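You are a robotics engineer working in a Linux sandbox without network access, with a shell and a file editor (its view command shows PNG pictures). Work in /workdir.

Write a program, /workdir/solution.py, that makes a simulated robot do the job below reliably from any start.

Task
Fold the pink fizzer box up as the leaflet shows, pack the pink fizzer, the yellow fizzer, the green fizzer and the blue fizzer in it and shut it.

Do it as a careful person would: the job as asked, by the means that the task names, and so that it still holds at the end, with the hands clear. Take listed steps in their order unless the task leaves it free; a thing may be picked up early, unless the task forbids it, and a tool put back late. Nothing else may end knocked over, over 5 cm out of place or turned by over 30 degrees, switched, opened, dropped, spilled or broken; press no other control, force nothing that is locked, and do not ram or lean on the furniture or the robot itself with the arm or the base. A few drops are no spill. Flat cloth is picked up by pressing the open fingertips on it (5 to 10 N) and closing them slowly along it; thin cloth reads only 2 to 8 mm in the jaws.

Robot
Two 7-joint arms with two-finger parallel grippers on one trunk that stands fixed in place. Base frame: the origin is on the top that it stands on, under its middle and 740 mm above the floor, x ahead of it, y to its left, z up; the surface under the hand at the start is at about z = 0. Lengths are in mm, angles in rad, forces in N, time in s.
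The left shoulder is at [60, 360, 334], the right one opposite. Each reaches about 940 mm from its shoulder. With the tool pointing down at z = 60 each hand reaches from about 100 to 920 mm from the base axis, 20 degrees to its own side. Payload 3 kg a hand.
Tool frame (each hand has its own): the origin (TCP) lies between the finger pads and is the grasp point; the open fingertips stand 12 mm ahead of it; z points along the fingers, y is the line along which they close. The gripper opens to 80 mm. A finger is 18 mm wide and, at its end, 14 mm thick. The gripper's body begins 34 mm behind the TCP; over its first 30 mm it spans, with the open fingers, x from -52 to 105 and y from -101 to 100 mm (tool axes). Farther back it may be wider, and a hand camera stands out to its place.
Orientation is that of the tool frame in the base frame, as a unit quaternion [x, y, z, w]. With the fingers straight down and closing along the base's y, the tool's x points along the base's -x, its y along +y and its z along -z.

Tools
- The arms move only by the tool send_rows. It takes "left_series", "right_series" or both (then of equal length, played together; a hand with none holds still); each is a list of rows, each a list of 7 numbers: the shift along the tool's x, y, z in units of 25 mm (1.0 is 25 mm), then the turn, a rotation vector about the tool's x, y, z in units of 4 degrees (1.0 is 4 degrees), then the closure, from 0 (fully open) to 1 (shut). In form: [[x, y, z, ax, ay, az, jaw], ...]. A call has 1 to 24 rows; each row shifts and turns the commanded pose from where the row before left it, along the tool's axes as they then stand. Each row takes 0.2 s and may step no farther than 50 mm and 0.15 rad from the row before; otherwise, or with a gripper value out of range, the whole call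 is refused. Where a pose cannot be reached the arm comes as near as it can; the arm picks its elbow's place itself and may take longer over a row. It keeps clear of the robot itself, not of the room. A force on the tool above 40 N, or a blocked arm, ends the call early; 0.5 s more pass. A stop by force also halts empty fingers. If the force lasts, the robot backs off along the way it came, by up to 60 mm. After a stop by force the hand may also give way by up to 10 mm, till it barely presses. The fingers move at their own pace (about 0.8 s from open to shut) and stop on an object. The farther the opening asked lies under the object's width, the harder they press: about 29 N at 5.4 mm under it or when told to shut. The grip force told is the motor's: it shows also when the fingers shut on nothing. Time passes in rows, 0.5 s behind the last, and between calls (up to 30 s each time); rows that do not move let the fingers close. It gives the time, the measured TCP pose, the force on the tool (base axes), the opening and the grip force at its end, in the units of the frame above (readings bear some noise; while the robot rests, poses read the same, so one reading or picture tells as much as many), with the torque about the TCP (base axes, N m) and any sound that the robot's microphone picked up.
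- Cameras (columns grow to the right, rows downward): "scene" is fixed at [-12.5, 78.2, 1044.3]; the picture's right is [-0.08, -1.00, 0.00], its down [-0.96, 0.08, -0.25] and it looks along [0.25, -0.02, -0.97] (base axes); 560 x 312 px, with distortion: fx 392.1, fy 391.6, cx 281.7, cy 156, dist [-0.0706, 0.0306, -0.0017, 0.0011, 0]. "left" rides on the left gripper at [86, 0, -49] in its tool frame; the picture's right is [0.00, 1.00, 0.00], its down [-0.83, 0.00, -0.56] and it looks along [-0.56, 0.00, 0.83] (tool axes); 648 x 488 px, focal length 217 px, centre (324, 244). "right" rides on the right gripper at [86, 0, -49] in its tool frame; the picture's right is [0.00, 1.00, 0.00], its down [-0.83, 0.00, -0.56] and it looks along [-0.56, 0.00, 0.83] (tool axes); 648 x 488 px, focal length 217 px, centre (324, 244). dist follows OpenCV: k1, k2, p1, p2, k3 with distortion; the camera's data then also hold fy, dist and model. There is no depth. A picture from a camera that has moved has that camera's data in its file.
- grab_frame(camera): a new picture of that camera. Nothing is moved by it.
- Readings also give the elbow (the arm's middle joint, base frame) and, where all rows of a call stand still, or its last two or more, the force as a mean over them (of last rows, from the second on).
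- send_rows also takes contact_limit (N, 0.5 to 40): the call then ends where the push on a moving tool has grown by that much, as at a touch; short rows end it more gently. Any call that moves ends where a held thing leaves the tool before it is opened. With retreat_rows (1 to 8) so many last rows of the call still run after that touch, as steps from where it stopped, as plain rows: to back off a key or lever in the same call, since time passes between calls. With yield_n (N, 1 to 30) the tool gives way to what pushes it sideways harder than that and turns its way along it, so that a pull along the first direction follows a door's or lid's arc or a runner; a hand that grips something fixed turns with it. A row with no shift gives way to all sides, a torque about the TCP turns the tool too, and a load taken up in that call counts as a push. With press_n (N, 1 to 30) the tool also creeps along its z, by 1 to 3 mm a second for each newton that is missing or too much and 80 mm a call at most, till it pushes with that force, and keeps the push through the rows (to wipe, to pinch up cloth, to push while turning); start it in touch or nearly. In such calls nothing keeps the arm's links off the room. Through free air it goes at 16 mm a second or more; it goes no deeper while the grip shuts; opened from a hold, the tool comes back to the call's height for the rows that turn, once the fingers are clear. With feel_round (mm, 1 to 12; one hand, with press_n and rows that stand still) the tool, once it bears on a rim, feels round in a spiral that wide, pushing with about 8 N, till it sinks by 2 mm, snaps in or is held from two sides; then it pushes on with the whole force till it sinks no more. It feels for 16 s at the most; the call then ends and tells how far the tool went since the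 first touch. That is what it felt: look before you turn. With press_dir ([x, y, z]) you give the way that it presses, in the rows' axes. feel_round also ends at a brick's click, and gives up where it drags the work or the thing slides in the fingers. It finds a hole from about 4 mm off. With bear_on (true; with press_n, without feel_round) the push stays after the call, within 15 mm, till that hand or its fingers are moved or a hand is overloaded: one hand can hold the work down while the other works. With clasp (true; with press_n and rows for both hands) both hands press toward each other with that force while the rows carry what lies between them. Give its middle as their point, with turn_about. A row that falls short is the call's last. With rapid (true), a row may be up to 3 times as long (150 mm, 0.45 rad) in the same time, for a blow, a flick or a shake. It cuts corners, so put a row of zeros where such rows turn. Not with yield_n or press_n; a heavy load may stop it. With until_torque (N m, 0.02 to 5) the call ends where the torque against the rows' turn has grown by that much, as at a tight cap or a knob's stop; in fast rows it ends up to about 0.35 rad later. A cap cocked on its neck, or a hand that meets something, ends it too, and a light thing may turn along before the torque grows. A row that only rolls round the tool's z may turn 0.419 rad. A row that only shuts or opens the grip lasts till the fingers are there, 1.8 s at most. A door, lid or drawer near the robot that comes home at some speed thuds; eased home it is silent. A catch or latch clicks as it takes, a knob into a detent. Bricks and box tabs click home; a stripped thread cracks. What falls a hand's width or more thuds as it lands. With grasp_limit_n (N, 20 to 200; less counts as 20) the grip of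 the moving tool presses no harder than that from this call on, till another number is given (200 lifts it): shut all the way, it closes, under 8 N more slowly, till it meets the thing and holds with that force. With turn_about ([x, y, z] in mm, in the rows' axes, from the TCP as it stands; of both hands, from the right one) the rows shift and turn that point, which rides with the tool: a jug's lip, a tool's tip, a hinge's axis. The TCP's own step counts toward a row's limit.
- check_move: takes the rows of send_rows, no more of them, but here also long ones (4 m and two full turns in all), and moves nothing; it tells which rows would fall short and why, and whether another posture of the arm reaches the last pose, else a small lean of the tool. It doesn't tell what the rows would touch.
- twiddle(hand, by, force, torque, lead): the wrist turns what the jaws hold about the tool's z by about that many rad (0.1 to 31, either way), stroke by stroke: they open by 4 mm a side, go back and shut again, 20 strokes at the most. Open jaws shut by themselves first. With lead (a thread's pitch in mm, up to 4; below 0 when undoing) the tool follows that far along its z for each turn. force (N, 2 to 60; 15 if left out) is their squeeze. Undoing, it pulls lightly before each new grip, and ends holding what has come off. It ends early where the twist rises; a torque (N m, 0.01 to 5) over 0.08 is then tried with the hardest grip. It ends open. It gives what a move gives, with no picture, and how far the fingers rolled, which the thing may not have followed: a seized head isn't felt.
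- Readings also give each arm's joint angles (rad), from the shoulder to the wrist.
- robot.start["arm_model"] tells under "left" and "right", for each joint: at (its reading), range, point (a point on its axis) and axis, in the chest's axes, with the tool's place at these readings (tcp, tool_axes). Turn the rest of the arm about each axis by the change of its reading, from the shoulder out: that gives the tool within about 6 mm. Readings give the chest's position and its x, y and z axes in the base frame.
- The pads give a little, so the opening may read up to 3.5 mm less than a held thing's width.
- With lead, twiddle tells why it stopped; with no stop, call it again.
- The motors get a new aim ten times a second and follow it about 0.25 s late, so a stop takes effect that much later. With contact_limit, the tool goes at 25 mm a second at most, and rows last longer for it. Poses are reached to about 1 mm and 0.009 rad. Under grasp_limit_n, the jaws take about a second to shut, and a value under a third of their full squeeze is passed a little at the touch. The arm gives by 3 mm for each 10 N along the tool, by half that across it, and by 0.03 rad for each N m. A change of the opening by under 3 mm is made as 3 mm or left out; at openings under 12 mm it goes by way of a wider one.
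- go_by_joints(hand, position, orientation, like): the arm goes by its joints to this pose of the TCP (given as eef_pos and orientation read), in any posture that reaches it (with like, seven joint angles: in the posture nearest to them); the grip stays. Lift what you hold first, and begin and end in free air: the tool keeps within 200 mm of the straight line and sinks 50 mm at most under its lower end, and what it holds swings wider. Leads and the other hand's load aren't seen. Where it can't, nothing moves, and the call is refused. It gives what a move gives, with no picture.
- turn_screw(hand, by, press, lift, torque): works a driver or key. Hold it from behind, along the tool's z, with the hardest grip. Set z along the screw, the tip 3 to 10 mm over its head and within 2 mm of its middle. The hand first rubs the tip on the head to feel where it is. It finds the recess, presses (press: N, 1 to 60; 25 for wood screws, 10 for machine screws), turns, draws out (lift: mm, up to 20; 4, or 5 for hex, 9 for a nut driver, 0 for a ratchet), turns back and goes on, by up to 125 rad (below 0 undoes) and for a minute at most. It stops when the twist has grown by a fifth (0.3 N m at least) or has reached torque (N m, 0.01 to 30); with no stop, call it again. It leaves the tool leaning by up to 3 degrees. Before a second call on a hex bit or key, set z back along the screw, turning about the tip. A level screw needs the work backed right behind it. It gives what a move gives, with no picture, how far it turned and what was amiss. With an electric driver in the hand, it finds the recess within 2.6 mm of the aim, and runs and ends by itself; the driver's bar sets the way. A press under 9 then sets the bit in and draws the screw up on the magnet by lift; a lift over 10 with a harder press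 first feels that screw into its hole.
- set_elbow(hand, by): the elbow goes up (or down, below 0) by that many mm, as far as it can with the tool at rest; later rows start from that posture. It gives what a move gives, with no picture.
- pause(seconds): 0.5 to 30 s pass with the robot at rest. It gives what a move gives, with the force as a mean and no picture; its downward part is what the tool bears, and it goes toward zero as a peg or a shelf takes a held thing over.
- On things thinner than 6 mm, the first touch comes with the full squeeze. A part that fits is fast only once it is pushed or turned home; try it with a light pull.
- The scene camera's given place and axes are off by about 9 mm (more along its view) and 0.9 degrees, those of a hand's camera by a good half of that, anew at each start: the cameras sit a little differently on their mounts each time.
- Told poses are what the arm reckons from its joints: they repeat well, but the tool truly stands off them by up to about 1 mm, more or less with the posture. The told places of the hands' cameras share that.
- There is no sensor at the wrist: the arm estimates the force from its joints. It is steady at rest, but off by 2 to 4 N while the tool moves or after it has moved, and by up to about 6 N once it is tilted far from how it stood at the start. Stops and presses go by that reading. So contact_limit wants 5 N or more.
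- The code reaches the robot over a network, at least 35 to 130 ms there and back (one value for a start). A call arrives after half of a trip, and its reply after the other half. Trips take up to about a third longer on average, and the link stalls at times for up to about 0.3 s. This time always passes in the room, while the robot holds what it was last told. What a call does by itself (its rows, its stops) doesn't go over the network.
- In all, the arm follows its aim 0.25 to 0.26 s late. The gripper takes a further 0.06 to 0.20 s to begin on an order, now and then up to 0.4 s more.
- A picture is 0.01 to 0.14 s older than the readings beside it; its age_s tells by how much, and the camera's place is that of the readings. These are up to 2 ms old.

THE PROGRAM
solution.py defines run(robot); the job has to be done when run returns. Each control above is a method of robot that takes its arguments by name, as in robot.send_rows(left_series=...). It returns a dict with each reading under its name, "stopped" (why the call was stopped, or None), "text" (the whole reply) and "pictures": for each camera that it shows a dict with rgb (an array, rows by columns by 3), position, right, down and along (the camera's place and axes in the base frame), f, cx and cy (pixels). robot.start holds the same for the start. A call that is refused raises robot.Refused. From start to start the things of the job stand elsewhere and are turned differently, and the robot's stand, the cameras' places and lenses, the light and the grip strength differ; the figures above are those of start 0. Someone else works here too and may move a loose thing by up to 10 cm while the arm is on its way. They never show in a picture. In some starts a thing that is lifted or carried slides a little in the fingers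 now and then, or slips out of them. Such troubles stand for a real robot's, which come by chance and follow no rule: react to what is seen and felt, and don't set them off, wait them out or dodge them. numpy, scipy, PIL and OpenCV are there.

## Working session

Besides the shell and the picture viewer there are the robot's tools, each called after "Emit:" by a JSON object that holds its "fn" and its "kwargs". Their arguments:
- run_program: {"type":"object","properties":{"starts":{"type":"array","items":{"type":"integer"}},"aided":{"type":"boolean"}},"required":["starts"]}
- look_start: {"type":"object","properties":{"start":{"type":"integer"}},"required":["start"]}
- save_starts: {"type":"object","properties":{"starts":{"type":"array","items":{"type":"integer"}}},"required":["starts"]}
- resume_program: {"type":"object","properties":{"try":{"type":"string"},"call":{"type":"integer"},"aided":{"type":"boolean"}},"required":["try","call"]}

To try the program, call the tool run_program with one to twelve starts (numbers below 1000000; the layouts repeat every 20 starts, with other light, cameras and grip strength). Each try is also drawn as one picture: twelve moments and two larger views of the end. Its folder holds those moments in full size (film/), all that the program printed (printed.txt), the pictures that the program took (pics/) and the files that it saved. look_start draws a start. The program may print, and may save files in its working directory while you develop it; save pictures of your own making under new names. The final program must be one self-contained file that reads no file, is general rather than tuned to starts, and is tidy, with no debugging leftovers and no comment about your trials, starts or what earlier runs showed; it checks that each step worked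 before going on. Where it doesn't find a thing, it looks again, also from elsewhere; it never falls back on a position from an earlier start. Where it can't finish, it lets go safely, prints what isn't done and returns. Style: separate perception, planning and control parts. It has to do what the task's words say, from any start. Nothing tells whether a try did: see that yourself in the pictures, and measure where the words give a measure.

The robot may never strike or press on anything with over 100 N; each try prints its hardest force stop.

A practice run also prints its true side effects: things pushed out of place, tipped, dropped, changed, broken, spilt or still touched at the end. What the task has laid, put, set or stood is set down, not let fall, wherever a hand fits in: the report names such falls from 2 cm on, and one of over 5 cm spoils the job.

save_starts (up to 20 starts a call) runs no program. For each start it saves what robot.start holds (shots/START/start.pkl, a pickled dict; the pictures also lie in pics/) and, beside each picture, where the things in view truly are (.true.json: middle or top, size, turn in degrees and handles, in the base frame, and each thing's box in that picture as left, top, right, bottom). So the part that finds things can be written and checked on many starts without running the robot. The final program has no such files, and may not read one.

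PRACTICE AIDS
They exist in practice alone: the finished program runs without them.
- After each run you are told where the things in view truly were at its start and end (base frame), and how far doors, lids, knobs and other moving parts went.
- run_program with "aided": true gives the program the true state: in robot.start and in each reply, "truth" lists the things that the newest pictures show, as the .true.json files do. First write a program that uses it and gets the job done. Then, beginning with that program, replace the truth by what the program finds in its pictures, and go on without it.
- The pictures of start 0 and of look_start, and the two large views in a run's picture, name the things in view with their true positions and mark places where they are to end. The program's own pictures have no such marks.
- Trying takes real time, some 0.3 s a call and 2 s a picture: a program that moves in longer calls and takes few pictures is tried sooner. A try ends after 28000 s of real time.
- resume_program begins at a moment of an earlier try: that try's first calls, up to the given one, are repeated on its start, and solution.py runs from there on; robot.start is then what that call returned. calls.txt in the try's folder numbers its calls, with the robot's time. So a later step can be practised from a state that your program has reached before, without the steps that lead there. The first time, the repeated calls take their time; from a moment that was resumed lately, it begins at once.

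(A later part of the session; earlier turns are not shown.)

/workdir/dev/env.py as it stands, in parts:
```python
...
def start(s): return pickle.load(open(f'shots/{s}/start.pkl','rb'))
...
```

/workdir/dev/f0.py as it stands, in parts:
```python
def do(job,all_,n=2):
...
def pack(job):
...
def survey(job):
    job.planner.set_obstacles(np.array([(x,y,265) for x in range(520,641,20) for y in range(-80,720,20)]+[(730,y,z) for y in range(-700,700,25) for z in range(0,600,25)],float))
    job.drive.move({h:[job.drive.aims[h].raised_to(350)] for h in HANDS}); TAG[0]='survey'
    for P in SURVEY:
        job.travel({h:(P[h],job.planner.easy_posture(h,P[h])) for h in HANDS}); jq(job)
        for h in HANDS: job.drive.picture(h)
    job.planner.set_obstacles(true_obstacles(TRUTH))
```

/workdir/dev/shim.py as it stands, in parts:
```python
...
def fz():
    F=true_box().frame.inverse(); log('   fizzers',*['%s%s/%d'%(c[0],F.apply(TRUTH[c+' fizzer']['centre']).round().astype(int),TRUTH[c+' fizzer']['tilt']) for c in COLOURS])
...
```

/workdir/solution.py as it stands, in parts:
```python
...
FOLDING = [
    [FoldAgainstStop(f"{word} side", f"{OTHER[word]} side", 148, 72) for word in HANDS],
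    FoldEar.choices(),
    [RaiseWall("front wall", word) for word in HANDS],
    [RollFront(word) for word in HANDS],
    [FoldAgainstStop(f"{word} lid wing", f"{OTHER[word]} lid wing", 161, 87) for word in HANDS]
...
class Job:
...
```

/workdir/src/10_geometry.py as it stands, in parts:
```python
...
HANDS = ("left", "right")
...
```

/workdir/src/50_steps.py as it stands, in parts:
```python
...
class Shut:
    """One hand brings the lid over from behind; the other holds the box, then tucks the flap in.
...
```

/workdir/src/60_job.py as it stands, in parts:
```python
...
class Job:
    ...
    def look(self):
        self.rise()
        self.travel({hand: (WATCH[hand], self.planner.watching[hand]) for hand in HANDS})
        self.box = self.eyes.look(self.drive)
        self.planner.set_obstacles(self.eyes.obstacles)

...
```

```bash
cd /workdir && cat src/50_steps.py
```

```text
# ======================================================================================
# The steps. Each tells whether it is due, gives the hands' roles and plays them.
# Poses are in the frame of a crease: x along the flat panel, z up.
# ======================================================================================

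SETTING_TIME = 9.0      # s; a fold that is held this long springs back less


def pad_at(x, z, roll=3.0, width=WIDE):
    """The outer finger's pad at a point, facing the crease."""
    return tool_at((x, 0, z), 90, 0, roll, width, (0, width / 2, TIP))


def back_at(x, z, roll=0.0, width=WIDE):
    """The inner finger's back at a point, facing the crease."""
    return tool_at((x, 0, z), 90, 0, roll, width, (0, -width / 2 - FINGER, TIP))


def flanks_at(x, z, lean=14.0, width=60.0):
    """The flanks of both fingertips at a point, facing the crease."""
    return tool_at((x, 0, z), 0, lean, 0, width, (-9, 0, TIP - 2.5))


def finger_at(x, y, z, lean):
    """The flank of one fingertip at a point, facing the crease; the hand is off to that side."""
    return tool_at((x, y, z), 0, lean, 0, WIDE, (-9, np.sign(y) * (WIDE + FINGER) / 2, TIP - 2.5))


def set_down(hand, pose):
    """Comes to a pose at the table from outside the blank, without scraping."""
    over = pose.moved(z=3)
    hand.go(over.moved(x=10, z=1), over, over, pose, step=3)


def pinch_at(y, pitch=0.0, width=0.0):
    """Both pads on an upright wall."""
    return tool_at((0, y, 16), 90, pitch, 0, width)


def take_wall(hand, pinch):
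    """Comes down astride a leaning wall and pinches it upright."""
    astride = pinch.moved(x=6).opened(54)
    hand.go(astride.raised_to(75), astride, step=20)
    hand.go(pinch.opened(16), pinch.opened(16))
    hand.grip(0)
    if not 0.5 < hand.pose.width < 6:
        raise Trouble("the wall is not in the fingers")


def leave_wall(hand):
    hand.grip(24)
    hand.go(hand.aim.moved(x=6).opened(54), hand.aim.moved(x=6, z=4).opened(54), step=4)


@dataclass(eq=False)
class Shove:
    """Slides the flat blank along a way, with one pad against a spot of its edge."""

    spot: Pose
    way: np.ndarray
    title = "shoving the blank to where the arms have room"
    SPOTS = ([(125, y, 0) for y in (-55, -15, 20, 54)] + [(123, 88, 0), (123, -92, 0)]
             + [(112, 178, 0), (112, 220, 0), (0, 290, 90), (45, 290, 90), (0, -167, -90),
                (45, -170, -90), (99, -128, -90)])

    @classmethod
    def choices(cls, box):
        """For each spot that lies flat, the way that the blank takes when it is pushed inward there."""
        centre, gyration, stride = np.array([0.0, 54.0, 0.0]), 145.0, 12.0
        shoves, edges = [], cKDTree(box.placed((0, 0, 0)).edge_points(2))
        for x, y, azimuth in cls.SPOTS + [(-x, y, 180 - a) for x, y, a in cls.SPOTS if x]:
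            spot = on_table(x, y, azimuth)
            inward = -heading(azimuth)
            lever = np.cross(spot.p - centre, inward)[2]
            advance = stride / (1 + (lever / gyration) ** 2)
            spin = np.degrees(advance * lever / gyration**2)
            middle, way = centre, []
            for yaw in spin * np.arange(1, 23):
                middle = middle + turn(UP, yaw - spin / 2) @ inward * advance
                way.append([*(middle - turn(UP, yaw) @ centre)[:2], yaw])
            if edges.query(spot.p)[0] < 4.5:
                shoves.append(cls(spot, np.array(way)))
        return shoves

    @property
    def stroke(self):
        return [on_table(*place) @ self.spot @ pad_at(0, 1.0) for place in self.way]

    def roles(self, box):
        stroke = self.stroke
        return [Role(Pose(), [self.spot @ pad_at(8, 14), stroke[len(stroke) // 2], stroke[-1]])]

    def play(self, box, hand):
        hand.go(self.spot @ pad_at(8, 14), step=25)
        hand.go(self.spot @ pad_at(6, 1.0), step=3)
        hand.go(*self.stroke, step=7)
        st('  shoved', hand)  # DEV
        hand.go(self.stroke[-1] @ Pose((0, 5, -2)))


@dataclass(eq=False)
class Drag:
    """Slides the box along a way by one of its raised sides."""

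    spot: str
    way: np.ndarray
    title = "dragging the box to where the arms have room"

    @classmethod
    def choices(cls, box):
        sides = [f"{word} side" for word in HANDS if box.folds[f"{word} side"] > 50]
        shifts = np.array([shift for shift in itertools.product(range(-2, 3), repeat=3)
                           if np.gcd.reduce(shift) == 1])
        shifts = shifts / np.linalg.norm(shifts, axis=1)[:, None] * (18, 18, 6)
        return [cls(side, np.outer(np.arange(1, 17), shift)) for side in sides for shift in shifts]

    @property
    def pinch(self):
        return pinch_at(25 if self.spot == "right side" else -25)

    @property
    def stroke(self):
        frame = BLANK[self.spot].frame
        return [frame.inverse() @ on_table(*place) @ frame @ self.pinch for place in self.way]

    def roles(self, box):
        stroke = self.stroke
        return [Role(BLANK[self.spot].frame, [self.pinch, stroke[len(stroke) // 2], stroke[-1]])]

    def play(self, box, hand):
        take_wall(hand, self.pinch)
        hand.go(*[pose.moved(z=2) for pose in self.stroke], self.stroke[-1])
        st('  dragged', hand)  # DEV
        hand.frame = hand.frame @ self.stroke[-1] @ self.pinch.inverse()
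        leave_wall(hand)


class FoldAgainstStop:
    """Folds an outer panel far over, while the other hand stops the blank's opposite edge.

    Nothing fits under a flat panel. So a pad is first pushed hard against its edge and
    draws it up by friction, while the other finger keeps the rest down. That leaves the
    edge high enough for the pad to get behind it and to take it round the crease.
    """

    PUSH, BEAR = 28.0, 4.0
    FLAT, STARTED, PRISE, HALFWAY = 7.0, 14.0, 32.0, 52.0

    def __init__(self, name, opposite, overfold, enough, station):
        self.name, self.opposite, self.overfold, self.enough = name, opposite, overfold, enough
        self.length, self.station = BLANK[name].length, station
        self.title = f"folding the {name} up"

    def due(self, box):
        folds = box.folds
        if any(folds[name] > 25 for name in CREASES if BLANK[name].parent == self.name):
            return False
        return folds[self.name] < self.STARTED or (folds[self.name] < self.enough
                                                   and folds[self.opposite] >= self.STARTED)

    def prising(self, angle, reach=0.0, level=0.0):
        """The pad against the cut edge of the panel when that is bent by `angle`."""
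        roll = -np.degrees((self.length * sind(min(angle, 25)) - CARD) / (WIDE + FINGER))
        return pad_at(self.length * cosd(angle) + reach, level + self.length * sind(angle), roll)

    def folding(self, angle):
        """The pad behind the panel's edge; it is aimed deeper by what the arms give."""
        roll = np.interp(angle, (70, 135), (5, 20))
        give = np.interp(angle, (25, 50, 125, 150), (18, 10, 7, 0))
        slope = min(90 - roll, 90) if angle < 90 - roll else angle
        x = self.length * cosd(angle) + CARD / 2 * sind(angle) - 9 * cosd(slope)
        z = self.length * sind(angle) + CARD / 2 * (1 - cosd(angle)) - 9 * sind(slope)
        return pad_at(x - give, max(z, 2.5), roll, 40)

    def stopping(self, box):
        """The other hand above its place, as a stop while prising, and while folding."""
        panel, opposite, fold = BLANK[self.name], BLANK[self.opposite], box.folds[self.opposite]
        if fold > 35:
            return [flanks_at(opposite.length * cosd(min(fold, 70)) + 14, 16),
                    flanks_at(4, 6.5, 4), flanks_at(4, 9)]
        span = np.linalg.norm(panel.frame.p - opposite.frame.p) + self.length + opposite.length
        edge = opposite.length * (cosd(fold) + 0.38 * sind(fold))
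        place = back_at(edge + 2, -1.3 if fold < self.STARTED else 2, -1,
                        np.clip(2 * (275 - span), 16, WIDE))
        return [place.moved(x=14, z=14), place, place]

    def roles(self, box):
        above, firm, leaning = self.stopping(box)
        worker = Role(BLANK[self.name].frame, [self.folding(max(box.folds[self.name], 12)).moved(x=30, z=12),
                                               self.folding(90), self.folding(self.overfold)],
                      manners(leans=(0, -18, 18)))
        stop = Role(BLANK[self.opposite].frame, [above, leaning],
                    manners([0] if box.folds[self.opposite] > 35 else [0, 180]), hand_gap=-40)
        if box.folds[self.name] < self.FLAT:
            worker.keys[:1] = self.prising(0, 12, 14), self.prising(self.PRISE)
            worker.manners = manners()
            stop.keys.insert(1, firm)
        return [worker, stop]

    def play(self, box, worker, stop):
        above, firm, leaning = self.stopping(box)
        together({worker: self.roles(box)[0].keys[:1], stop: [above]}, step=20)
        if box.folds[self.name] < self.FLAT:
            self.prise(worker, stop, firm)
        set_down(stop, leaning)
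        start = max(box.folds[self.name], 12)
        end = self.overfold if box.folds[self.opposite] >= self.STARTED else self.HALFWAY
        arc = [self.folding(angle) for angle in np.arange(end, start - 3, -7)]
        worker.go(self.folding(start).moved(x=30, z=12), self.folding(start).moved(x=26), step=4)
        worker.go(*arc[::-1], step=6)
        if end == self.overfold:
            worker.drive.wait(SETTING_TIME)
        st('  fold', worker, stop, pt=(0, 20, 12))  # DEV
        worker.go(*arc[:len(arc) // 2], arc[len(arc) // 2].moved(x=15), step=12)
        stop.go(leaning.moved(z=5), leaning.moved(z=5), above)

    def prise(self, hand, stop, place):
        for drift in (0, 2, 4):
            set_down(stop, place)
            hand.go(self.prising(0, 9 + drift, 4), self.prising(0, 8 + drift, -1.5), step=3)
            level, reach = hand.pose.apply((0, WIDE / 2, TIP))[2], -14.0
            for _ in range(6):
                hand.go(self.prising(0, reach, level - self.BEAR / STIFFNESS), step=1.5)
                if hand.force[0] > self.PUSH - 3:
                    break
                reach -= min(8.0, 2 * (self.PUSH - hand.force[0]) / STIFFNESS)
                level -= 0.7 * (self.BEAR - hand.force[2]) / STIFFNESS
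            st('  push %.0f %.1f' % (reach, level), hand, pt=(0, WIDE / 2, 12))  # DEV
            hand.go(*[self.prising(angle, reach, level) for angle in np.linspace(0, 24, 14)])
            st('  up', hand, pt=(0, WIDE / 2, 12))  # DEV
            gripping = hand.force[0] > 8
            hand.go(*[self.prising(angle, reach, level) for angle in np.linspace(26, self.PRISE, 4)])
            st('  up', hand, pt=(0, WIDE / 2, 12))  # DEV
            stop.go(place.moved(z=3), step=2)
            hand.go(self.prising(self.PRISE, 8, 12), step=4)
            st('  prised')  # DEV
            if gripping:
                return
        raise Trouble(f"the {self.name} slipped off the pad")


class FoldEar:
    """Sweeps an ear in with shut fingers, while the other hand holds the far end down.

    The hand turns with the ear. The fingers' sloping backs would tilt the side inward and
    dig the ear's corner into the blank; their flanks don't.
    """

    station = (320, -160, 188)

    def __init__(self, name, spot):
        self.name, self.title = name, f"turning the {name} in"
        self.hold = Role(Pose(), [tool_at((*spot, CARD), width=WIDE)], manners((0, 90, 180, 270), (-18, 18)))
        self.overfold, self.enough = (136, 70) if "front" in name else (143, 84)

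    @classmethod
    def choices(cls):
        return [cls(name, (x * np.sign(BLANK[name].crease[0]), y)) for name in CREASES if "ear" in name
                for x, y in ((-45, 227), (0, 199) if "front" in name else (-25, -112))]

    def due(self, box):
        return box.folds[self.name] < self.enough

    def sweep(self, box):
        ear, poses = BLANK[self.name], []
        mirror = np.array([*np.sign(ear.crease), 1])
        for angle in np.linspace(-16, self.overfold, 22):
            side = box.folds[ear.parent] + np.interp(angle, (0, 20, 60), (0, 4, -2))
            radius, height = (np.interp(angle, (40, 110), ends) for ends in ((42, 35), (13, 21)))
            root = np.array([81.5 + 38 * cosd(side), 70.7, height])
            point = root + radius * heading(90 + angle) + 15 * heading(angle)
            x, y, _ = heading(np.clip(angle, 5, 65)) * mirror
            poses.append(tool_at(point * mirror, np.degrees(np.arctan2(y, x)), width=0))
        return poses

    def roles(self, box):
        return [Role(Pose(), self.sweep(box)[::7]), self.hold]

    def play(self, box, worker, holder):
        holder.press(*self.hold.keys, 16)
        sweep = self.sweep(box)
        worker.go(sweep[0].raised_to(75), *sweep, step=25)
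        worker.drive.wait(SETTING_TIME)
        st('  ear', worker, holder)  # DEV
        worker.go(*sweep[:10:-2])


class RaiseWall:
    """One hand lifts the box by a side, so that the other gets under the far end of a wall's strip."""

    LIFT = 28.0

    def __init__(self, name, word):
        self.name, self.side, self.title = name, f"{word} side", f"raising the {name}"
        self.front, sign = name == "front wall", 1 if word == "right" else -1
        if self.front:
            self.strip, self.end, self.aside, self.run_up = 92.0, 70.0, 52 * sign, 20.0
            self.pinch, self.station = pinch_at(45 * sign, 8 * sign), (325, -205, 180)
        else:
            self.strip, self.end, self.aside, self.run_up = 181.0, 95.0, -45 * sign, 46.0
            self.pinch, self.station = pinch_at(-10 * sign, -15 * sign), (335, -130, 185)

    def due(self, box):
        return box.folds[self.name] < 14

    def under(self, angle):
        x, z = self.strip * cosd(angle) - 8, max(9.5, self.strip * sind(angle) - 9)
        if self.front:
            return flanks_at(x, z, 20, 10).moved(y=self.aside)
        upright = np.interp(angle, (25, 85), (0, 1))
        return finger_at(x + 9 * upright, self.aside, z + 2 - 21 * upright, 27)

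    def roles(self, box):
        return [Role(BLANK[self.name].frame,
                     [self.under(0).moved(x=self.run_up), self.under(self.end / 2), self.under(self.end)]),
                Role(BLANK[self.side].frame, [self.pinch])]

    def play(self, box, worker, holder):
        take_wall(holder, self.pinch)
        ready = self.under(0).moved(x=self.run_up)
        together({holder: [self.pinch.moved(z=self.LIFT)], worker: [ready.moved(z=12)]}, step=12)
        worker.go(ready, self.under(0), step=5)
        arc = [self.under(angle) for angle in np.linspace(np.degrees(34 / self.strip), self.end, 14)]
        together({holder: [self.pinch], worker: arc[:1]}, step=4)
        worker.go(*arc)
        if not self.front:
            worker.drive.wait(SETTING_TIME)
        st('  raised', worker, holder)  # DEV
        worker.go(*[pose.moved(x=10) for pose in arc[::-1]])
        leave_wall(holder)


class RollFront:
    """Stands the front wall up, rolls the inner wall over the ears and clicks its tabs home.

    The other hand keeps one side upright, or else the ears would stand too high.
    """

    title = "rolling the front wall over"
    STRIP = 92.0
    station = (342, -205, 174)

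    def __init__(self, word):
        self.side, self.sign = f"{word} side", 1 if word == "right" else -1

    def due(self, box):
        folds = box.folds
        return folds["front wall"] < 80 or folds["wall top"] + folds["inner wall"] < 160

    def raising(self, angle):
        height = CARD / 2 + self.STRIP * sind(angle)
        return back_at(self.STRIP * cosd(angle) - 2, max(14, height - 10), 20,
                       np.interp(angle, (45, 85), (0, 44)))

    @staticmethod
    def tipping(angle):
        radius = np.interp(angle, (20, 75), (41, 36))
        return back_at(-radius * sind(angle), 45 + radius * cosd(angle), 20, 44)

    @staticmethod
    def tucking(dip):
        """The outer pad on the front wall, the inner one on the inner wall."""
        radius, roll = np.interp(dip, (0, 30), (30, 37)), np.interp(dip, (0, 45), (15, 0))
        x = -7 - radius * cosd(dip) - CARD / 2 * sind(dip)
        width = (2 - x) / cosd(roll)
        return tool_at((x, 0, max(16, 44.5 - radius * sind(dip))), 90, 0, roll, width,
                       (0, -width / 2, TIP))

    PINCH, RIDGE = pinch_at(0).moved(x=-3.5), tool_at((-6, 0, HEIGHT), 90, width=0)

    def roles(self, box):
        start = min(box.folds["front wall"], 80)
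        return [Role(BLANK["front wall"].frame @ Pose((0, -52 * self.sign, 0)),
                     [self.raising(start).moved(x=16), self.tucking(15), self.tucking(45), self.PINCH],
                     manners(leans=(0, 12)) + manners([90 + 90 * self.sign], [-12])),
                Role(BLANK[self.side].frame, [pinch_at(45 * self.sign, 8 * self.sign)])]

    def play(self, box, worker, holder):
        start = min(box.folds["front wall"], 80)
        take_wall(holder, self.roles(box)[1].keys[0])
        if box.folds["wall top"] + box.folds["inner wall"] < 60:
            worker.go(self.raising(start).moved(x=16, z=10), self.raising(start).moved(x=12), step=12)
            worker.go(*[self.raising(angle) for angle in np.arange(start, 100, 4)], step=8)
            worker.go(*[self.tipping(angle) for angle in range(20, 91, 5)], step=5)
        else:
            worker.go(self.tucking(0).moved(x=8 + 43 * cosd(start), z=2), self.tucking(0), step=5)
        st('  tipped', worker, holder)  # DEV
        for dip in range(15, 91, 15):
            with suppress(Halted):
                worker.go(self.tucking(dip - 7), self.tucking(dip), step=3, despite=["left the tool"])
        worker.go(self.PINCH)
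        leave_wall(holder)
        self.latch(worker)

    def latch(self, hand):
        """The pads hold the tabs over their slots and rub the inner wall down."""
        hand.drive.heard = ""
        for _ in range(3):
            hand.go(self.PINCH.moved(z=-2))
            hand.grip(6.5)
            st('  tucked', hand)  # DEV
            for _ in range(5):
                if "click" not in hand.drive.heard and hand.force[2] < 26:
                    hand.go(hand.aim.moved(z=-3), step=1)
            st('  rubbed', hand)  # DEV
            hand.go(hand.pose.opened(6.5))
            hand.grip(30)
            hand.go(self.RIDGE.moved(z=14).opened(30))
            hand.grip(0)
            hand.press(self.RIDGE, 20)
            st('  pressed', hand)  # DEV
            hand.go(self.RIDGE.moved(z=14))
            if "click" in hand.drive.heard:
                return
            hand.grip(44)
            hand.go(self.PINCH.moved(x=-12).opened(44), step=10)
            hand.go(self.PINCH, step=4)
        raise Trouble("the tabs did not click home")


class Pack:
    """Takes a fizzer by its rim and sets it down in the box.

    The hand leans where it doesn't reach the fizzer otherwise; the box's floor levels it again.
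    """

    SLOTS = [(30, 28), (-30, 28), (30, -22), (-30, -22)]
    station = (320, -90, 192)
    CARRY = 84.0

    def __init__(self, eyes, colour, grasp, slot):
        self.eyes, self.colour, self.grasp, self.slot = eyes, colour, grasp, slot
        self.title = f"packing the {colour} fizzer"

    @classmethod
    def choices(cls, eyes, planner, box, colour):
        """In the box the fingers stand diagonally, between the other fizzers."""
        others = [centre for name, centre in eyes.fizzers.items() if name != colour]
        around = np.vstack([eyes.tray_rim, box.edge_points(6)]
                           + [_ring(centre + 6 * UP, FIZZER_RADIUS) for centre in others])
        x, y = max(cls.SLOTS, key=lambda slot: min(
            [46] + [np.linalg.norm(box.frame.apply((*slot, 12)) - centre) for centre in others]))
        return [cls(eyes, colour, grasp, tool_at((x, y, CARD + 5), slant * np.sign(x) - 90, width=0))
                for grasp in plan_grasps(planner, eyes.fizzers[colour], around)
                for slant in (-38, 38)[:1 + (y < 0)]]

    def keys(self, box):
        """The way leads in over the front wall, clear of the raised lid."""
        place, lifted = box.frame @ self.slot, self.grasp.raised_to(self.CARRY).opened(0)
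        x, y, _ = box.frame.inverse().apply(lifted.p)
        ahead = lifted.moved(*box.frame.R[:, 1] * -max(y, 0) * (abs(x) > 80))
        return [self.grasp, lifted, ahead, place.raised_to(self.CARRY), place]

    def roles(self, box):
        return [Role(box.frame.inverse(), [key.raised_to(60) for key in self.keys(box)], manners([0]))]

    def play(self, box, hand):
        grasp, *carrying, place = self.keys(box)
        shift = self.eyes.spot(hand.drive, hand.name, self.colour)[:2] - grasp.p[:2]
        if np.linalg.norm(shift) > 12:
            raise Trouble(f"the {self.colour} fizzer is no longer where it was")
        hand.go(grasp.moved(*shift, 28), step=20)
        hand.go(grasp.moved(*shift), contact_limit=10)
        st('  down', hand)  # DEV
        hand.grip(0)
        st('  gripped', hand)  # DEV
        if abs(hand.pose.width - 2 * FIZZER_RADIUS) > 8:
            raise Trouble(f"the {self.colour} fizzer is not in the fingers")
        hand.go(*carrying, place.moved(z=25), step=20)
        st('  over', hand)  # DEV
        hand.press(place, 6)
        st('  set', hand)  # DEV
        hand.go(hand.pose.opened(0))
        hand.grip(50)
        hand.go(hand.aim.raised_to(self.CARRY), step=10)


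class Shut:
    """One hand brings the lid over from behind; the other holds the box, then tucks the flap in.

    It is the flap, springing against the inner wall, that keeps the lid shut.
    """

    title = "shutting the lid"
    station = (310, -90, 195)

    def __init__(self, word):
        self.sign = 1 if word == "right" else -1

    def due(self, box):
        return box.folds["back wall"] + box.folds["lid"] < 174

    @staticmethod
    def pushing(slope):
        """A finger's back on the outside of the lid."""
        wall, radius = min(slope - 8, 90), np.interp(slope, (50, 95, 140), (130, 104, 96))
        return back_at(43 * cosd(wall) + radius * cosd(slope) + CARD / 2 * sind(slope),
                       43 * sind(wall) + radius * sind(slope) + CARD / 2 * (1 - cosd(slope)), 30)

    @staticmethod
    def cupping(gape, squeeze=0.0):
        """One pad behind the back wall, the other finger on the lid."""
        return pad_at(CARD / 2 - squeeze, 36, gape + 6.5)

    def guiding(self, x, z):
        return finger_at(x, 52 * self.sign, z, 32)

    def roles(self, box):
        slope = min(box.folds["back wall"] + box.folds["lid"], 140)
        return [Role(BLANK["back wall"].frame @ Pose((0, -52 * self.sign, 0)),
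                     [self.pushing(slope - 8).moved(x=25), self.pushing(110), self.cupping(24),
                      self.cupping(0)]),
                Role(BLANK["front wall"].frame, [self.guiding(-16, 56), self.guiding(30, 105)],
                     manners([0]), hand_gap=-60)]

    def play(self, box, closer, guide):
        slope = min(box.folds["back wall"] + box.folds["lid"], 140)
        guide.press(self.guiding(-16, 56), 16)
        st('  held', guide)  # DEV
        closer.go(*[self.pushing(angle) for angle in np.arange(slope - 8, 141, 4)], step=20)
        closer.drive.picture(closer.name)  # DEV
        st('  over', closer, guide)  # DEV
        guide.go(self.guiding(-16, 62), self.guiding(38, 64), self.guiding(38, 108), step=14)
        closer.go(self.pushing(146), self.cupping(30, -3), self.cupping(22), step=6)
        st('  cupped', closer, guide)  # DEV
        together({guide: [self.guiding(6, 100), self.guiding(-2, 78), self.guiding(-14, 69)],
                  closer: [self.cupping(22), self.cupping(22), self.cupping(21, 3)]}, step=6)
        st('  flap', closer, guide)  # DEV
        together({guide: [self.guiding(-15, 62)], closer: [self.cupping(17, 4)]}, step=2)
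        st('  flap', closer, guide)  # DEV
        together({guide: [self.guiding(-14, 58)], closer: [self.cupping(11, 4)]}, step=1.5)
        st('  flap', closer, guide)  # DEV
        together({guide: [self.guiding(10, 60)], closer: [self.cupping(10)]}, step=4)
        st('  in', closer, guide)  # DEV
        guide.go(self.guiding(10, 34), self.guiding(1.5, 34), step=8)
        for gape in (5, 0, -4):
            closer.go(self.cupping(gape, 3), step=1.5)
            st('  gape%d' % gape, closer, guide)  # DEV
        closer.drive.wait(SETTING_TIME)
        together({guide: [self.guiding(20, 40)], closer: [self.cupping(4, -8).moved(z=15)]}, step=3)
        st('  free', closer, guide)  # DEV
```

```bash
cd /workdir && for f in shim.py f0.py f1.py tail.py mk rs lg lgs env.py dry.py mont.py; do echo "#### $f"; cat dev/$f; done
```

```text
#### shim.py
# ---------------------------------------------------------------- development only
import pickle, time, traceback
np.set_printoptions(precision=1,suppress=True,linewidth=200)
LOG=open('log.txt','w')
def log(*a): print(*a,file=LOG,flush=True)
SH={'left side':'Ls','right side':'Rs','left front ear':'LFe','right front ear':'RFe','left back ear':'LBe','right back ear':'RBe','front wall':'fw','wall top':'wt','inner wall':'iw','back wall':'bw','lid':'lid','left lid wing':'Lw','right lid wing':'Rw','lid flap':'fl'}
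CALLS=[]; NC=[0]; TRUTH={}; LOOKS=[]; SHOWN={}
def note(r):
    for t in r.get('truth',[]): TRUTH[t['name']]=t
def true_box():
    t=TRUTH['pink fizzer box']
    return Box(*t['centre'][:2],t['yaw'],{n:TRUTH.get('pink fizzer box '+n,{}).get('now',90. if 'ear' in n and TRUTH.get('pink fizzer box front wall',{}).get('now',0)>80 else 0.) for n in CREASES})
def true_obstacles(T):
    P=[np.array([(730,y,z) for y in range(-700,700,25) for z in range(0,600,25)],float)]
    for n,t in T.items():
        if n.startswith('pink fizzer box') or 'size' not in t: continue
        a,b,h=t['size']; F=on_table(*t['centre'][:2],t['yaw']); h=t['foot_top_z'][1]
        X,Y=[v.ravel() for v in np.meshgrid(np.linspace(-a/2,a/2,int(a/15)+2),np.linspace(-b/2,b/2,41 if h>200 else int(b/15)+2))]
        P.append(F.apply(np.c_[X,Y,h*(1-abs(Y)/(b/2)) if h>200 else h+0*X]))
    c=(576,-122) if T.get('fizzer tray',{'centre':[0,0]})['centre'][1]>480 else (605,-370)
    P+=[np.array(_ring((*c,z),r)) for r,z in((105,10),(80,35),(45,50))]
    return np.vstack(P)
def st(tag,*hands,pt=(0,0,12),full=False):
    b=true_box(); t=TRUTH['pink fizzer box']; now={SH[n]:round(v) for n,v in b.folds.items()}; now['box']='%d,%d,%d/%d/%d'%(*t['centre'],t['yaw'],t['tilt'])
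    o=['%s=%s'%(k,v) for k,v in now.items() if (SHOWN.get(k)!=v if k=='box' else abs(SHOWN.get(k,0)-v)>1)]; SHOWN.update({k:now[k] for k in now if '%s=%s'%(k,now[k]) in o})
    log(tag,*['%s%s w%.0f F%s'%(h.name[0],h.pose.apply(pt if h is hands[0] else (0,0,12)),h.pose.width,h.force.round().astype(int)) for h in hands],*o)
_call=Drive._call
def call(s,control,**kw):
    NC[0]+=1
    try: _call(s,control,**kw)
    except Halted as e: log('   HALT n=%d'%NC[0],str(e)[:90]); raise
    finally:
        note(s.reading); CALLS.append((('rows' if 'left_series' in kw or 'right_series' in kw else 'other'),kw,s.postures(),{h:(s.pose(h).p,s.pose(h).R) for h in HANDS}))
        for l in s.reading.get('text','').split('\n'):
            if not l.startswith(('left_','right_','chest','time_s','left joints','right joints','stops so','stopped in')): log('   !',l.replace(' out of reach, approached as far as the arm can','')[:130])
Drive._call=call
def picture(s,c):
    NC[0]+=1; r=s.robot.grab_frame(camera=c); note(r); p=r['pictures'][c]
    pickle.dump(dict(hand=c,tag=TAG[0],pic={k:(cv2.imencode('.png',v)[1] if k=='rgb' else v) for k,v in p.items()},truth=dict(TRUTH),seen=[t['name'] for t in r.get('truth',[])],
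        reading={k:v for k,v in s.reading.items() if k not in('pictures','truth','text','arm_model')}),SHOTS); SHOTS.flush()
    return p
TAG=['']; SHOTS=open('shots.pkl','wb')
Drive.picture=picture
class TrueEyes:
    def __init__(s,start): note(start)
    def look(s,drive):
        TAG[0]='look'
        pics={c:{k:v for k,v in drive.picture(c).items() if k!='rgb'} for c in HANDS}
        LOOKS.append(dict(pics=pics,truth=dict(TRUTH),reading={k:v for k,v in drive.reading.items() if k not in('pictures','truth','text')})); pickle.dump(LOOKS,open('looks.pkl','wb'))
        s.obstacles=true_obstacles(TRUTH); st('look t=%.0f n=%d'%(drive.reading['time_s'],NC[0]),full=True)
        s.fizzers={c:np.array(TRUTH[c+' fizzer']['centre']) for c in COLOURS}; t=TRUTH['fizzer tray']
        s.tray_rim=on_table(*t['centre'][:2],t['yaw']).apply([p for a in range(-78,79,6) for b in(-78,78) for p in((a,b,11),(b,a,11))])
        return true_box()
    def spot(s,drive,hand,c):
        TAG[0]='spot '+c; drive.picture(hand); return np.array(TRUTH[c+' fizzer']['centre'])
def fz():
    F=true_box().frame.inverse(); log('   fizzers',*['%s%s/%d'%(c[0],F.apply(TRUTH[c+' fizzer']['centre']).round().astype(int),TRUTH[c+' fizzer']['tilt']) for c in COLOURS])
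if 'Eyes' not in globals(): Eyes=TrueEyes
def jq(job):
    q=job.drive.postures(); A=job.planner.arms; S={h:A[h].spheres(q[h]) for h in HANDS}
    log('   gap %.0f'%arm_gaps(*S.values()),*['%s m%.2f room %.0f'%(h[0],A[h].margin(q[h]),job.planner.clearance(S[h])) for h in HANDS])
def mn(m):
    y=m.R[:,1]; return 'abcd'[round(np.degrees(np.arctan2(-y[0],y[1]))/90)%4]+('' if m.R[2,2]>.99 else '+-'[int(m.R[2,0]>0)])
#### f0.py
def do(job,all_,n=2):
    m=16
    while steps:=[s for s in all_ if s.due(job.box)]:
        if not n or not m: return False
        t=time.time(); step=job.next_move(steps); n-=step in steps; m-=1
        log('==',step.title,'%.1fs'%(time.time()-t),step.way[-1] if hasattr(step,'way') else '')
        try:
            hands=job.enter(step.roles(job.box)); log('   cast',*[h.name[0]+mn(h.manner) for h in hands]); jq(job)
            TAG[0]='hover '+step.title; [job.drive.picture(h.name) for h in hands]
            step.play(job.box,*hands)
        except Trouble as e: log('   TROUBLE',str(e)[:40]); job.let_go()
        job.look()
    return True
def pack(job):
    for c in COLOURS:
        for _ in range(3):
            p=job.box.frame.inverse().apply(job.eyes.fizzers[c])
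            if abs(p[0])<50 and abs(p[1])<45: break
            steps=Pack.choices(job.eyes,job.planner,job.box,c); t=time.time(); step=job.next_move(steps)
            log('==',step.title,'%.1fs'%(time.time()-t),step.way[-1] if hasattr(step,'way') else '')
            try:
                hands=job.enter(step.roles(job.box)); log('   cast',*[h.name[0]+mn(h.manner) for h in hands]); jq(job)
                step.play(job.box,*hands)
            except Trouble as e: log('   TROUBLE',str(e)[:60]); job.let_go()
            job.look(); fz()
def survey(job):
    job.planner.set_obstacles(np.array([(x,y,265) for x in range(520,641,20) for y in range(-80,720,20)]+[(730,y,z) for y in range(-700,700,25) for z in range(0,600,25)],float))
    job.drive.move({h:[job.drive.aims[h].raised_to(350)] for h in HANDS}); TAG[0]='survey'
    for P in SURVEY:
        job.travel({h:(P[h],job.planner.easy_posture(h,P[h])) for h in HANDS}); jq(job)
        for h in HANDS: job.drive.picture(h)
    job.planner.set_obstacles(true_obstacles(TRUTH))
#### f1.py
def stages():
    F=FoldAgainstStop
    return [[F('right side','left side',148,74),F('left side','right side',148,74)],FoldEar.choices(),[RaiseWall('front wall',w) for w in HANDS],[RollFront('left'),RollFront('right')],
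      [F('right lid wing','left lid wing',161,87),F('left lid wing','right lid wing',161,87),F('lid flap','front wall',96,35)],[RaiseWall('back wall',w) for w in HANDS],[Shut(w) for w in HANDS]]
def run(robot):
    job=Job(robot); job.look()
    for s in stages()[:UPTO]:
        if not do(job,s,1 if isinstance(s[0],Shut) else len(s)+3): break
UPTO=2
#### tail.py
_run=run
def run(robot):
    try: _run(robot)
    except Exception: log(''.join(traceback.format_exc().splitlines(True)[-5:]))
    pickle.dump(CALLS,open('calls.pkl','wb'))
#### mk
cat src/[1-6]*.py dev/shim.py dev/f0.py dev/$1.py dev/tail.py > solution.py; python3 -m py_compile solution.py
#### rs
# usage: sh dev/rs <file> <try> <call>: builds solution.py with the truth known at that moment
sh dev/mk $1; python3 - $2 $3 >> solution.py <<'P'
import pickle,sys,glob
d=glob.glob('runs/%s*'%sys.argv[1])[0]; t=[float(l.split()[1]) for l in open(d+'/calls.txt') if l.split()[0]==sys.argv[2]][0]
L=min(pickle.load(open(d+'/looks.pkl','rb')),key=lambda l:abs(l['reading']['time_s']-t))
print('TRUTH.update(%r)'%L['truth'])
P
#### lg
cut -c1-220 $(ls -d runs/* | tail -1)/log.txt
#### lgs
n=$(ls -d runs/* | tail -1 | cut -c6-8); for d in runs/${n}_*; do echo "#### $d"; grep -v -E "^   (gap|slide)|${1:-XXXX}" $d/log.txt | cut -c1-170; done
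#### env.py
import glob,sys,os,pickle
os.environ['OPENBLAS_NUM_THREADS']='1'
os.chdir('/workdir'); sys.path.insert(0,'dev')
exec(compile(''.join(open(f).read() for f in sorted(glob.glob('src/[1-6]*.py')))+open('dev/shim.py').read().replace("open('log.txt','w')","sys.stdout"),'solution.py','exec'))
from lay import layout
def start(s): return pickle.load(open(f'shots/{s}/start.pkl','rb'))
def world(s):
    T=layout(s); P=Planner(start(s)); P.set_obstacles(true_obstacles(T)); t=T['pink fizzer box']
    return P,Box(*t['centre'][:2],t['yaw'])
class W:
    def __init__(s,st,f={}): s.st,s.f=st if isinstance(st,list) else [st],f
    def ok(s,P,b):
        b=b.folded(s.f); return any(P.cast(b.frame,t.roles(b),SP[0]) for t in s.st)
def fmap(P,b,steps,fds,xs=range(480,239,-30),ys=range(90,-241,-30)):
    from multiprocessing import Pool
    global _cell
    FL=Floor(P.obstacles.data,b)
    def _cell(a):
        c=replace(b,x=a[0],y=a[2],yaw=a[1]+90)
        return '.' if FL.room[FL.cells(c.place)]<15 else '%x'%sum(2**i for i,s in enumerate(steps) if s.ok(P,c))
    with Pool(2) as p:
        for x in xs: print(x,*[''.join(p.map(_cell,[(x,fd,y) for y in ys])) for fd in fds])
def desc(c):
    return '--' if not c else '%s%s,%s/%d'%(c[0].hand[0],mn(c[0].manner),mn(c[1].manner),arm_gaps(c[0].spheres[2:],c[1].spheres[2:]).min())
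def explain(P,b,roles): return [[len(P.courses(h,[b.frame@r.frame@k for k in r.keys],r.manners)) for h in HANDS] for r in roles]
SP=[2]
def why(P,hand,keys,manner):
    arm=P.arms[hand]; out=[]
    for k in [entry_over(hand,keys[0])]+keys:
        q=arm.postures(held(k,manner),90); n0=len(q)
        q=q[(abs(q[:,0]-.8)<1.7)&(abs(q[:,2])<1.3)&(abs(q[:,4])<1.75)]
        if not len(q): out.append('%d/0'%n0); continue
        m=arm.margin(q); r=P.clearance(arm.spheres(q)); i=np.argmax(np.minimum(m*100,r)); 
        j=np.argmin(np.minimum(q[i]-arm.limits[:,0],arm.limits[:,1]-q[i]))
        out.append('%d/%d m%.2f(j%d) r%.0f'%(n0,len(q),m[i],j+1,min(r[i],99)))
    return out
class FakeDrive:
    reading={'time_s':0}
    def picture(s,c): return {}
def eyes_of(s):
    TRUTH.clear(); TRUTH.update(layout(s)); e=TrueEyes({}); e.look(FakeDrive()); return e
READY={n:90. for n in CREASES}|{'back wall':40,'lid':10,'lid flap':60}
#### dry.py
from env import *
import io,env
from multiprocessing import Pool
INFL=float(sys.argv[2]) if len(sys.argv)>2 else 0
def outcome(step,b,rng):
    f={}; n=0
    if hasattr(step,'way'):
        w=step.way[-1]; n=.08*apart(w,(0,0,0)) if isinstance(step,Shove) else 1
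        b=b.placed((*b.frame.apply((*w[:2],0))[:2],b.yaw+w[2]))
    elif isinstance(step,FoldAgainstStop):
        full=b.folds[step.opposite]>=14; f={step.name:{148:80,161:92,96:60}[step.overfold] if full else 22}; n=8
    elif isinstance(step,FoldEar): f={step.name:87}
    elif isinstance(step,RaiseWall): f={step.name:31} if step.front else {step.name:42,'lid':6}; n=2
    elif isinstance(step,RollFront): f={k:90 for k in CREASES if k in('front wall','wall top','inner wall') or 'side' in k}; n=3
    return b.placed(b.place+rng.normal(0,n,3)/(1,1,3)).folded(f)
def one(s):
    env.LOG=open("w/dry%d.log"%s,"w"); P,b=world(s); e=eyes_of(s); rng=np.random.default_rng(s)
    if INFL: O=true_obstacles(layout(s)); P.set_obstacles(np.vstack([O+INFL*np.array(d) for d in[(-1,0,0),(0,1,0),(0,-1,0),(0,0,.5)]]))
    job=Job.__new__(Job); job.planner,job.box,job.eyes=P,b,e; out=[]; T=time.time(); ns=0
    stages=[(lambda S=S:[x for x in S if x.due(job.box)]) for S in FOLDING]; todo=list(COLOURS); shut=[Shut(w) for w in HANDS]
    stages+=[lambda:todo and Pack.choices(e,P,job.box,todo[0]),lambda:shut]
    try:
        for due in stages:
            k=0
            while steps:=due():
                step=job.next_move(steps); k+=1
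                if k>16: raise Trouble('LOOP')
                if hasattr(step,'way'): out.append('s' if isinstance(step,Shove) else 'd'); ns+=1
                else:
                    sp='' if P.cast(job.box.frame,step.roles(job.box),.8) else '!'
                    at='(%d,%d,%d)'%(job.box.x,job.box.y,job.box.yaw%360) if not out or len(out[-1])==1 else ''
                    out.append(at+SH.get(getattr(step,'name',''),type(step).__name__[:2])+sp+' ')
                if isinstance(step,Pack): e.fizzers[todo.pop(0)]=job.box.frame.apply(step.slot.p-8*UP)
                elif isinstance(step,Shut): shut.clear()
                else:
                    old=job.box; job.box=outcome(step,job.box,rng)
                    for c in COLOURS:
                        if c not in todo: e.fizzers[c]=(job.box.frame@old.frame.inverse()).apply(e.fizzers[c])
    except Trouble as t: out.append('FAIL at %s: %s %s'%(job.box.place,steps[0].title,str(t)[:8]))
    return '%2d %3.0fs n%d '%(s,time.time()-T,ns)+''.join(out)
with Pool(2) as p:
    for r in p.imap_unordered(one,eval(sys.argv[1])): print(r,flush=True)
#### mont.py
import sys,cv2,numpy as np,glob,os
def mont(files,cols=3,w=560,out='w/a.png',flip=True):
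    ims=[]
    for f in files:
        m=cv2.imread(f)
        if flip and ('left' in os.path.basename(f) or 'right' in os.path.basename(f)): m=m[::-1,::-1].copy()
        m=cv2.resize(m,(w,int(m.shape[0]*w/m.shape[1])),interpolation=cv2.INTER_AREA if w<m.shape[1] else cv2.INTER_CUBIC)
        cv2.putText(m,os.path.basename(f)[:-4],(4,16),0,0.5,(0,255,255),1); ims.append(m)
    rows=[]
    for i in range(0,len(ims),cols):
        r=ims[i:i+cols]; h=max(m.shape[0] for m in r)
        r=[np.pad(m,((0,h-m.shape[0]),(0,0),(0,0))) for m in r]+[np.zeros((h,w,3),np.uint8)]*(cols-len(r))
        rows.append(np.hstack(r))
    cv2.imwrite(out,np.vstack(rows))
if __name__=='__main__':
    mont(sys.argv[3:],int(sys.argv[1]),int(sys.argv[2]))
```

```bash
cd /workdir && cat > dev/f1.py <<'E'
def run(robot):
    job=Job(robot)
    if robot.start['time_s']<1: survey(job)
    job.look()
    for s in FOLDING:
        if not do(job,s,len(s)+4): return
    pack(job)
    do(job,[Shut(w) for w in HANDS],2); fz()
E
sh dev/mk f1
```

```text
(no output)
```

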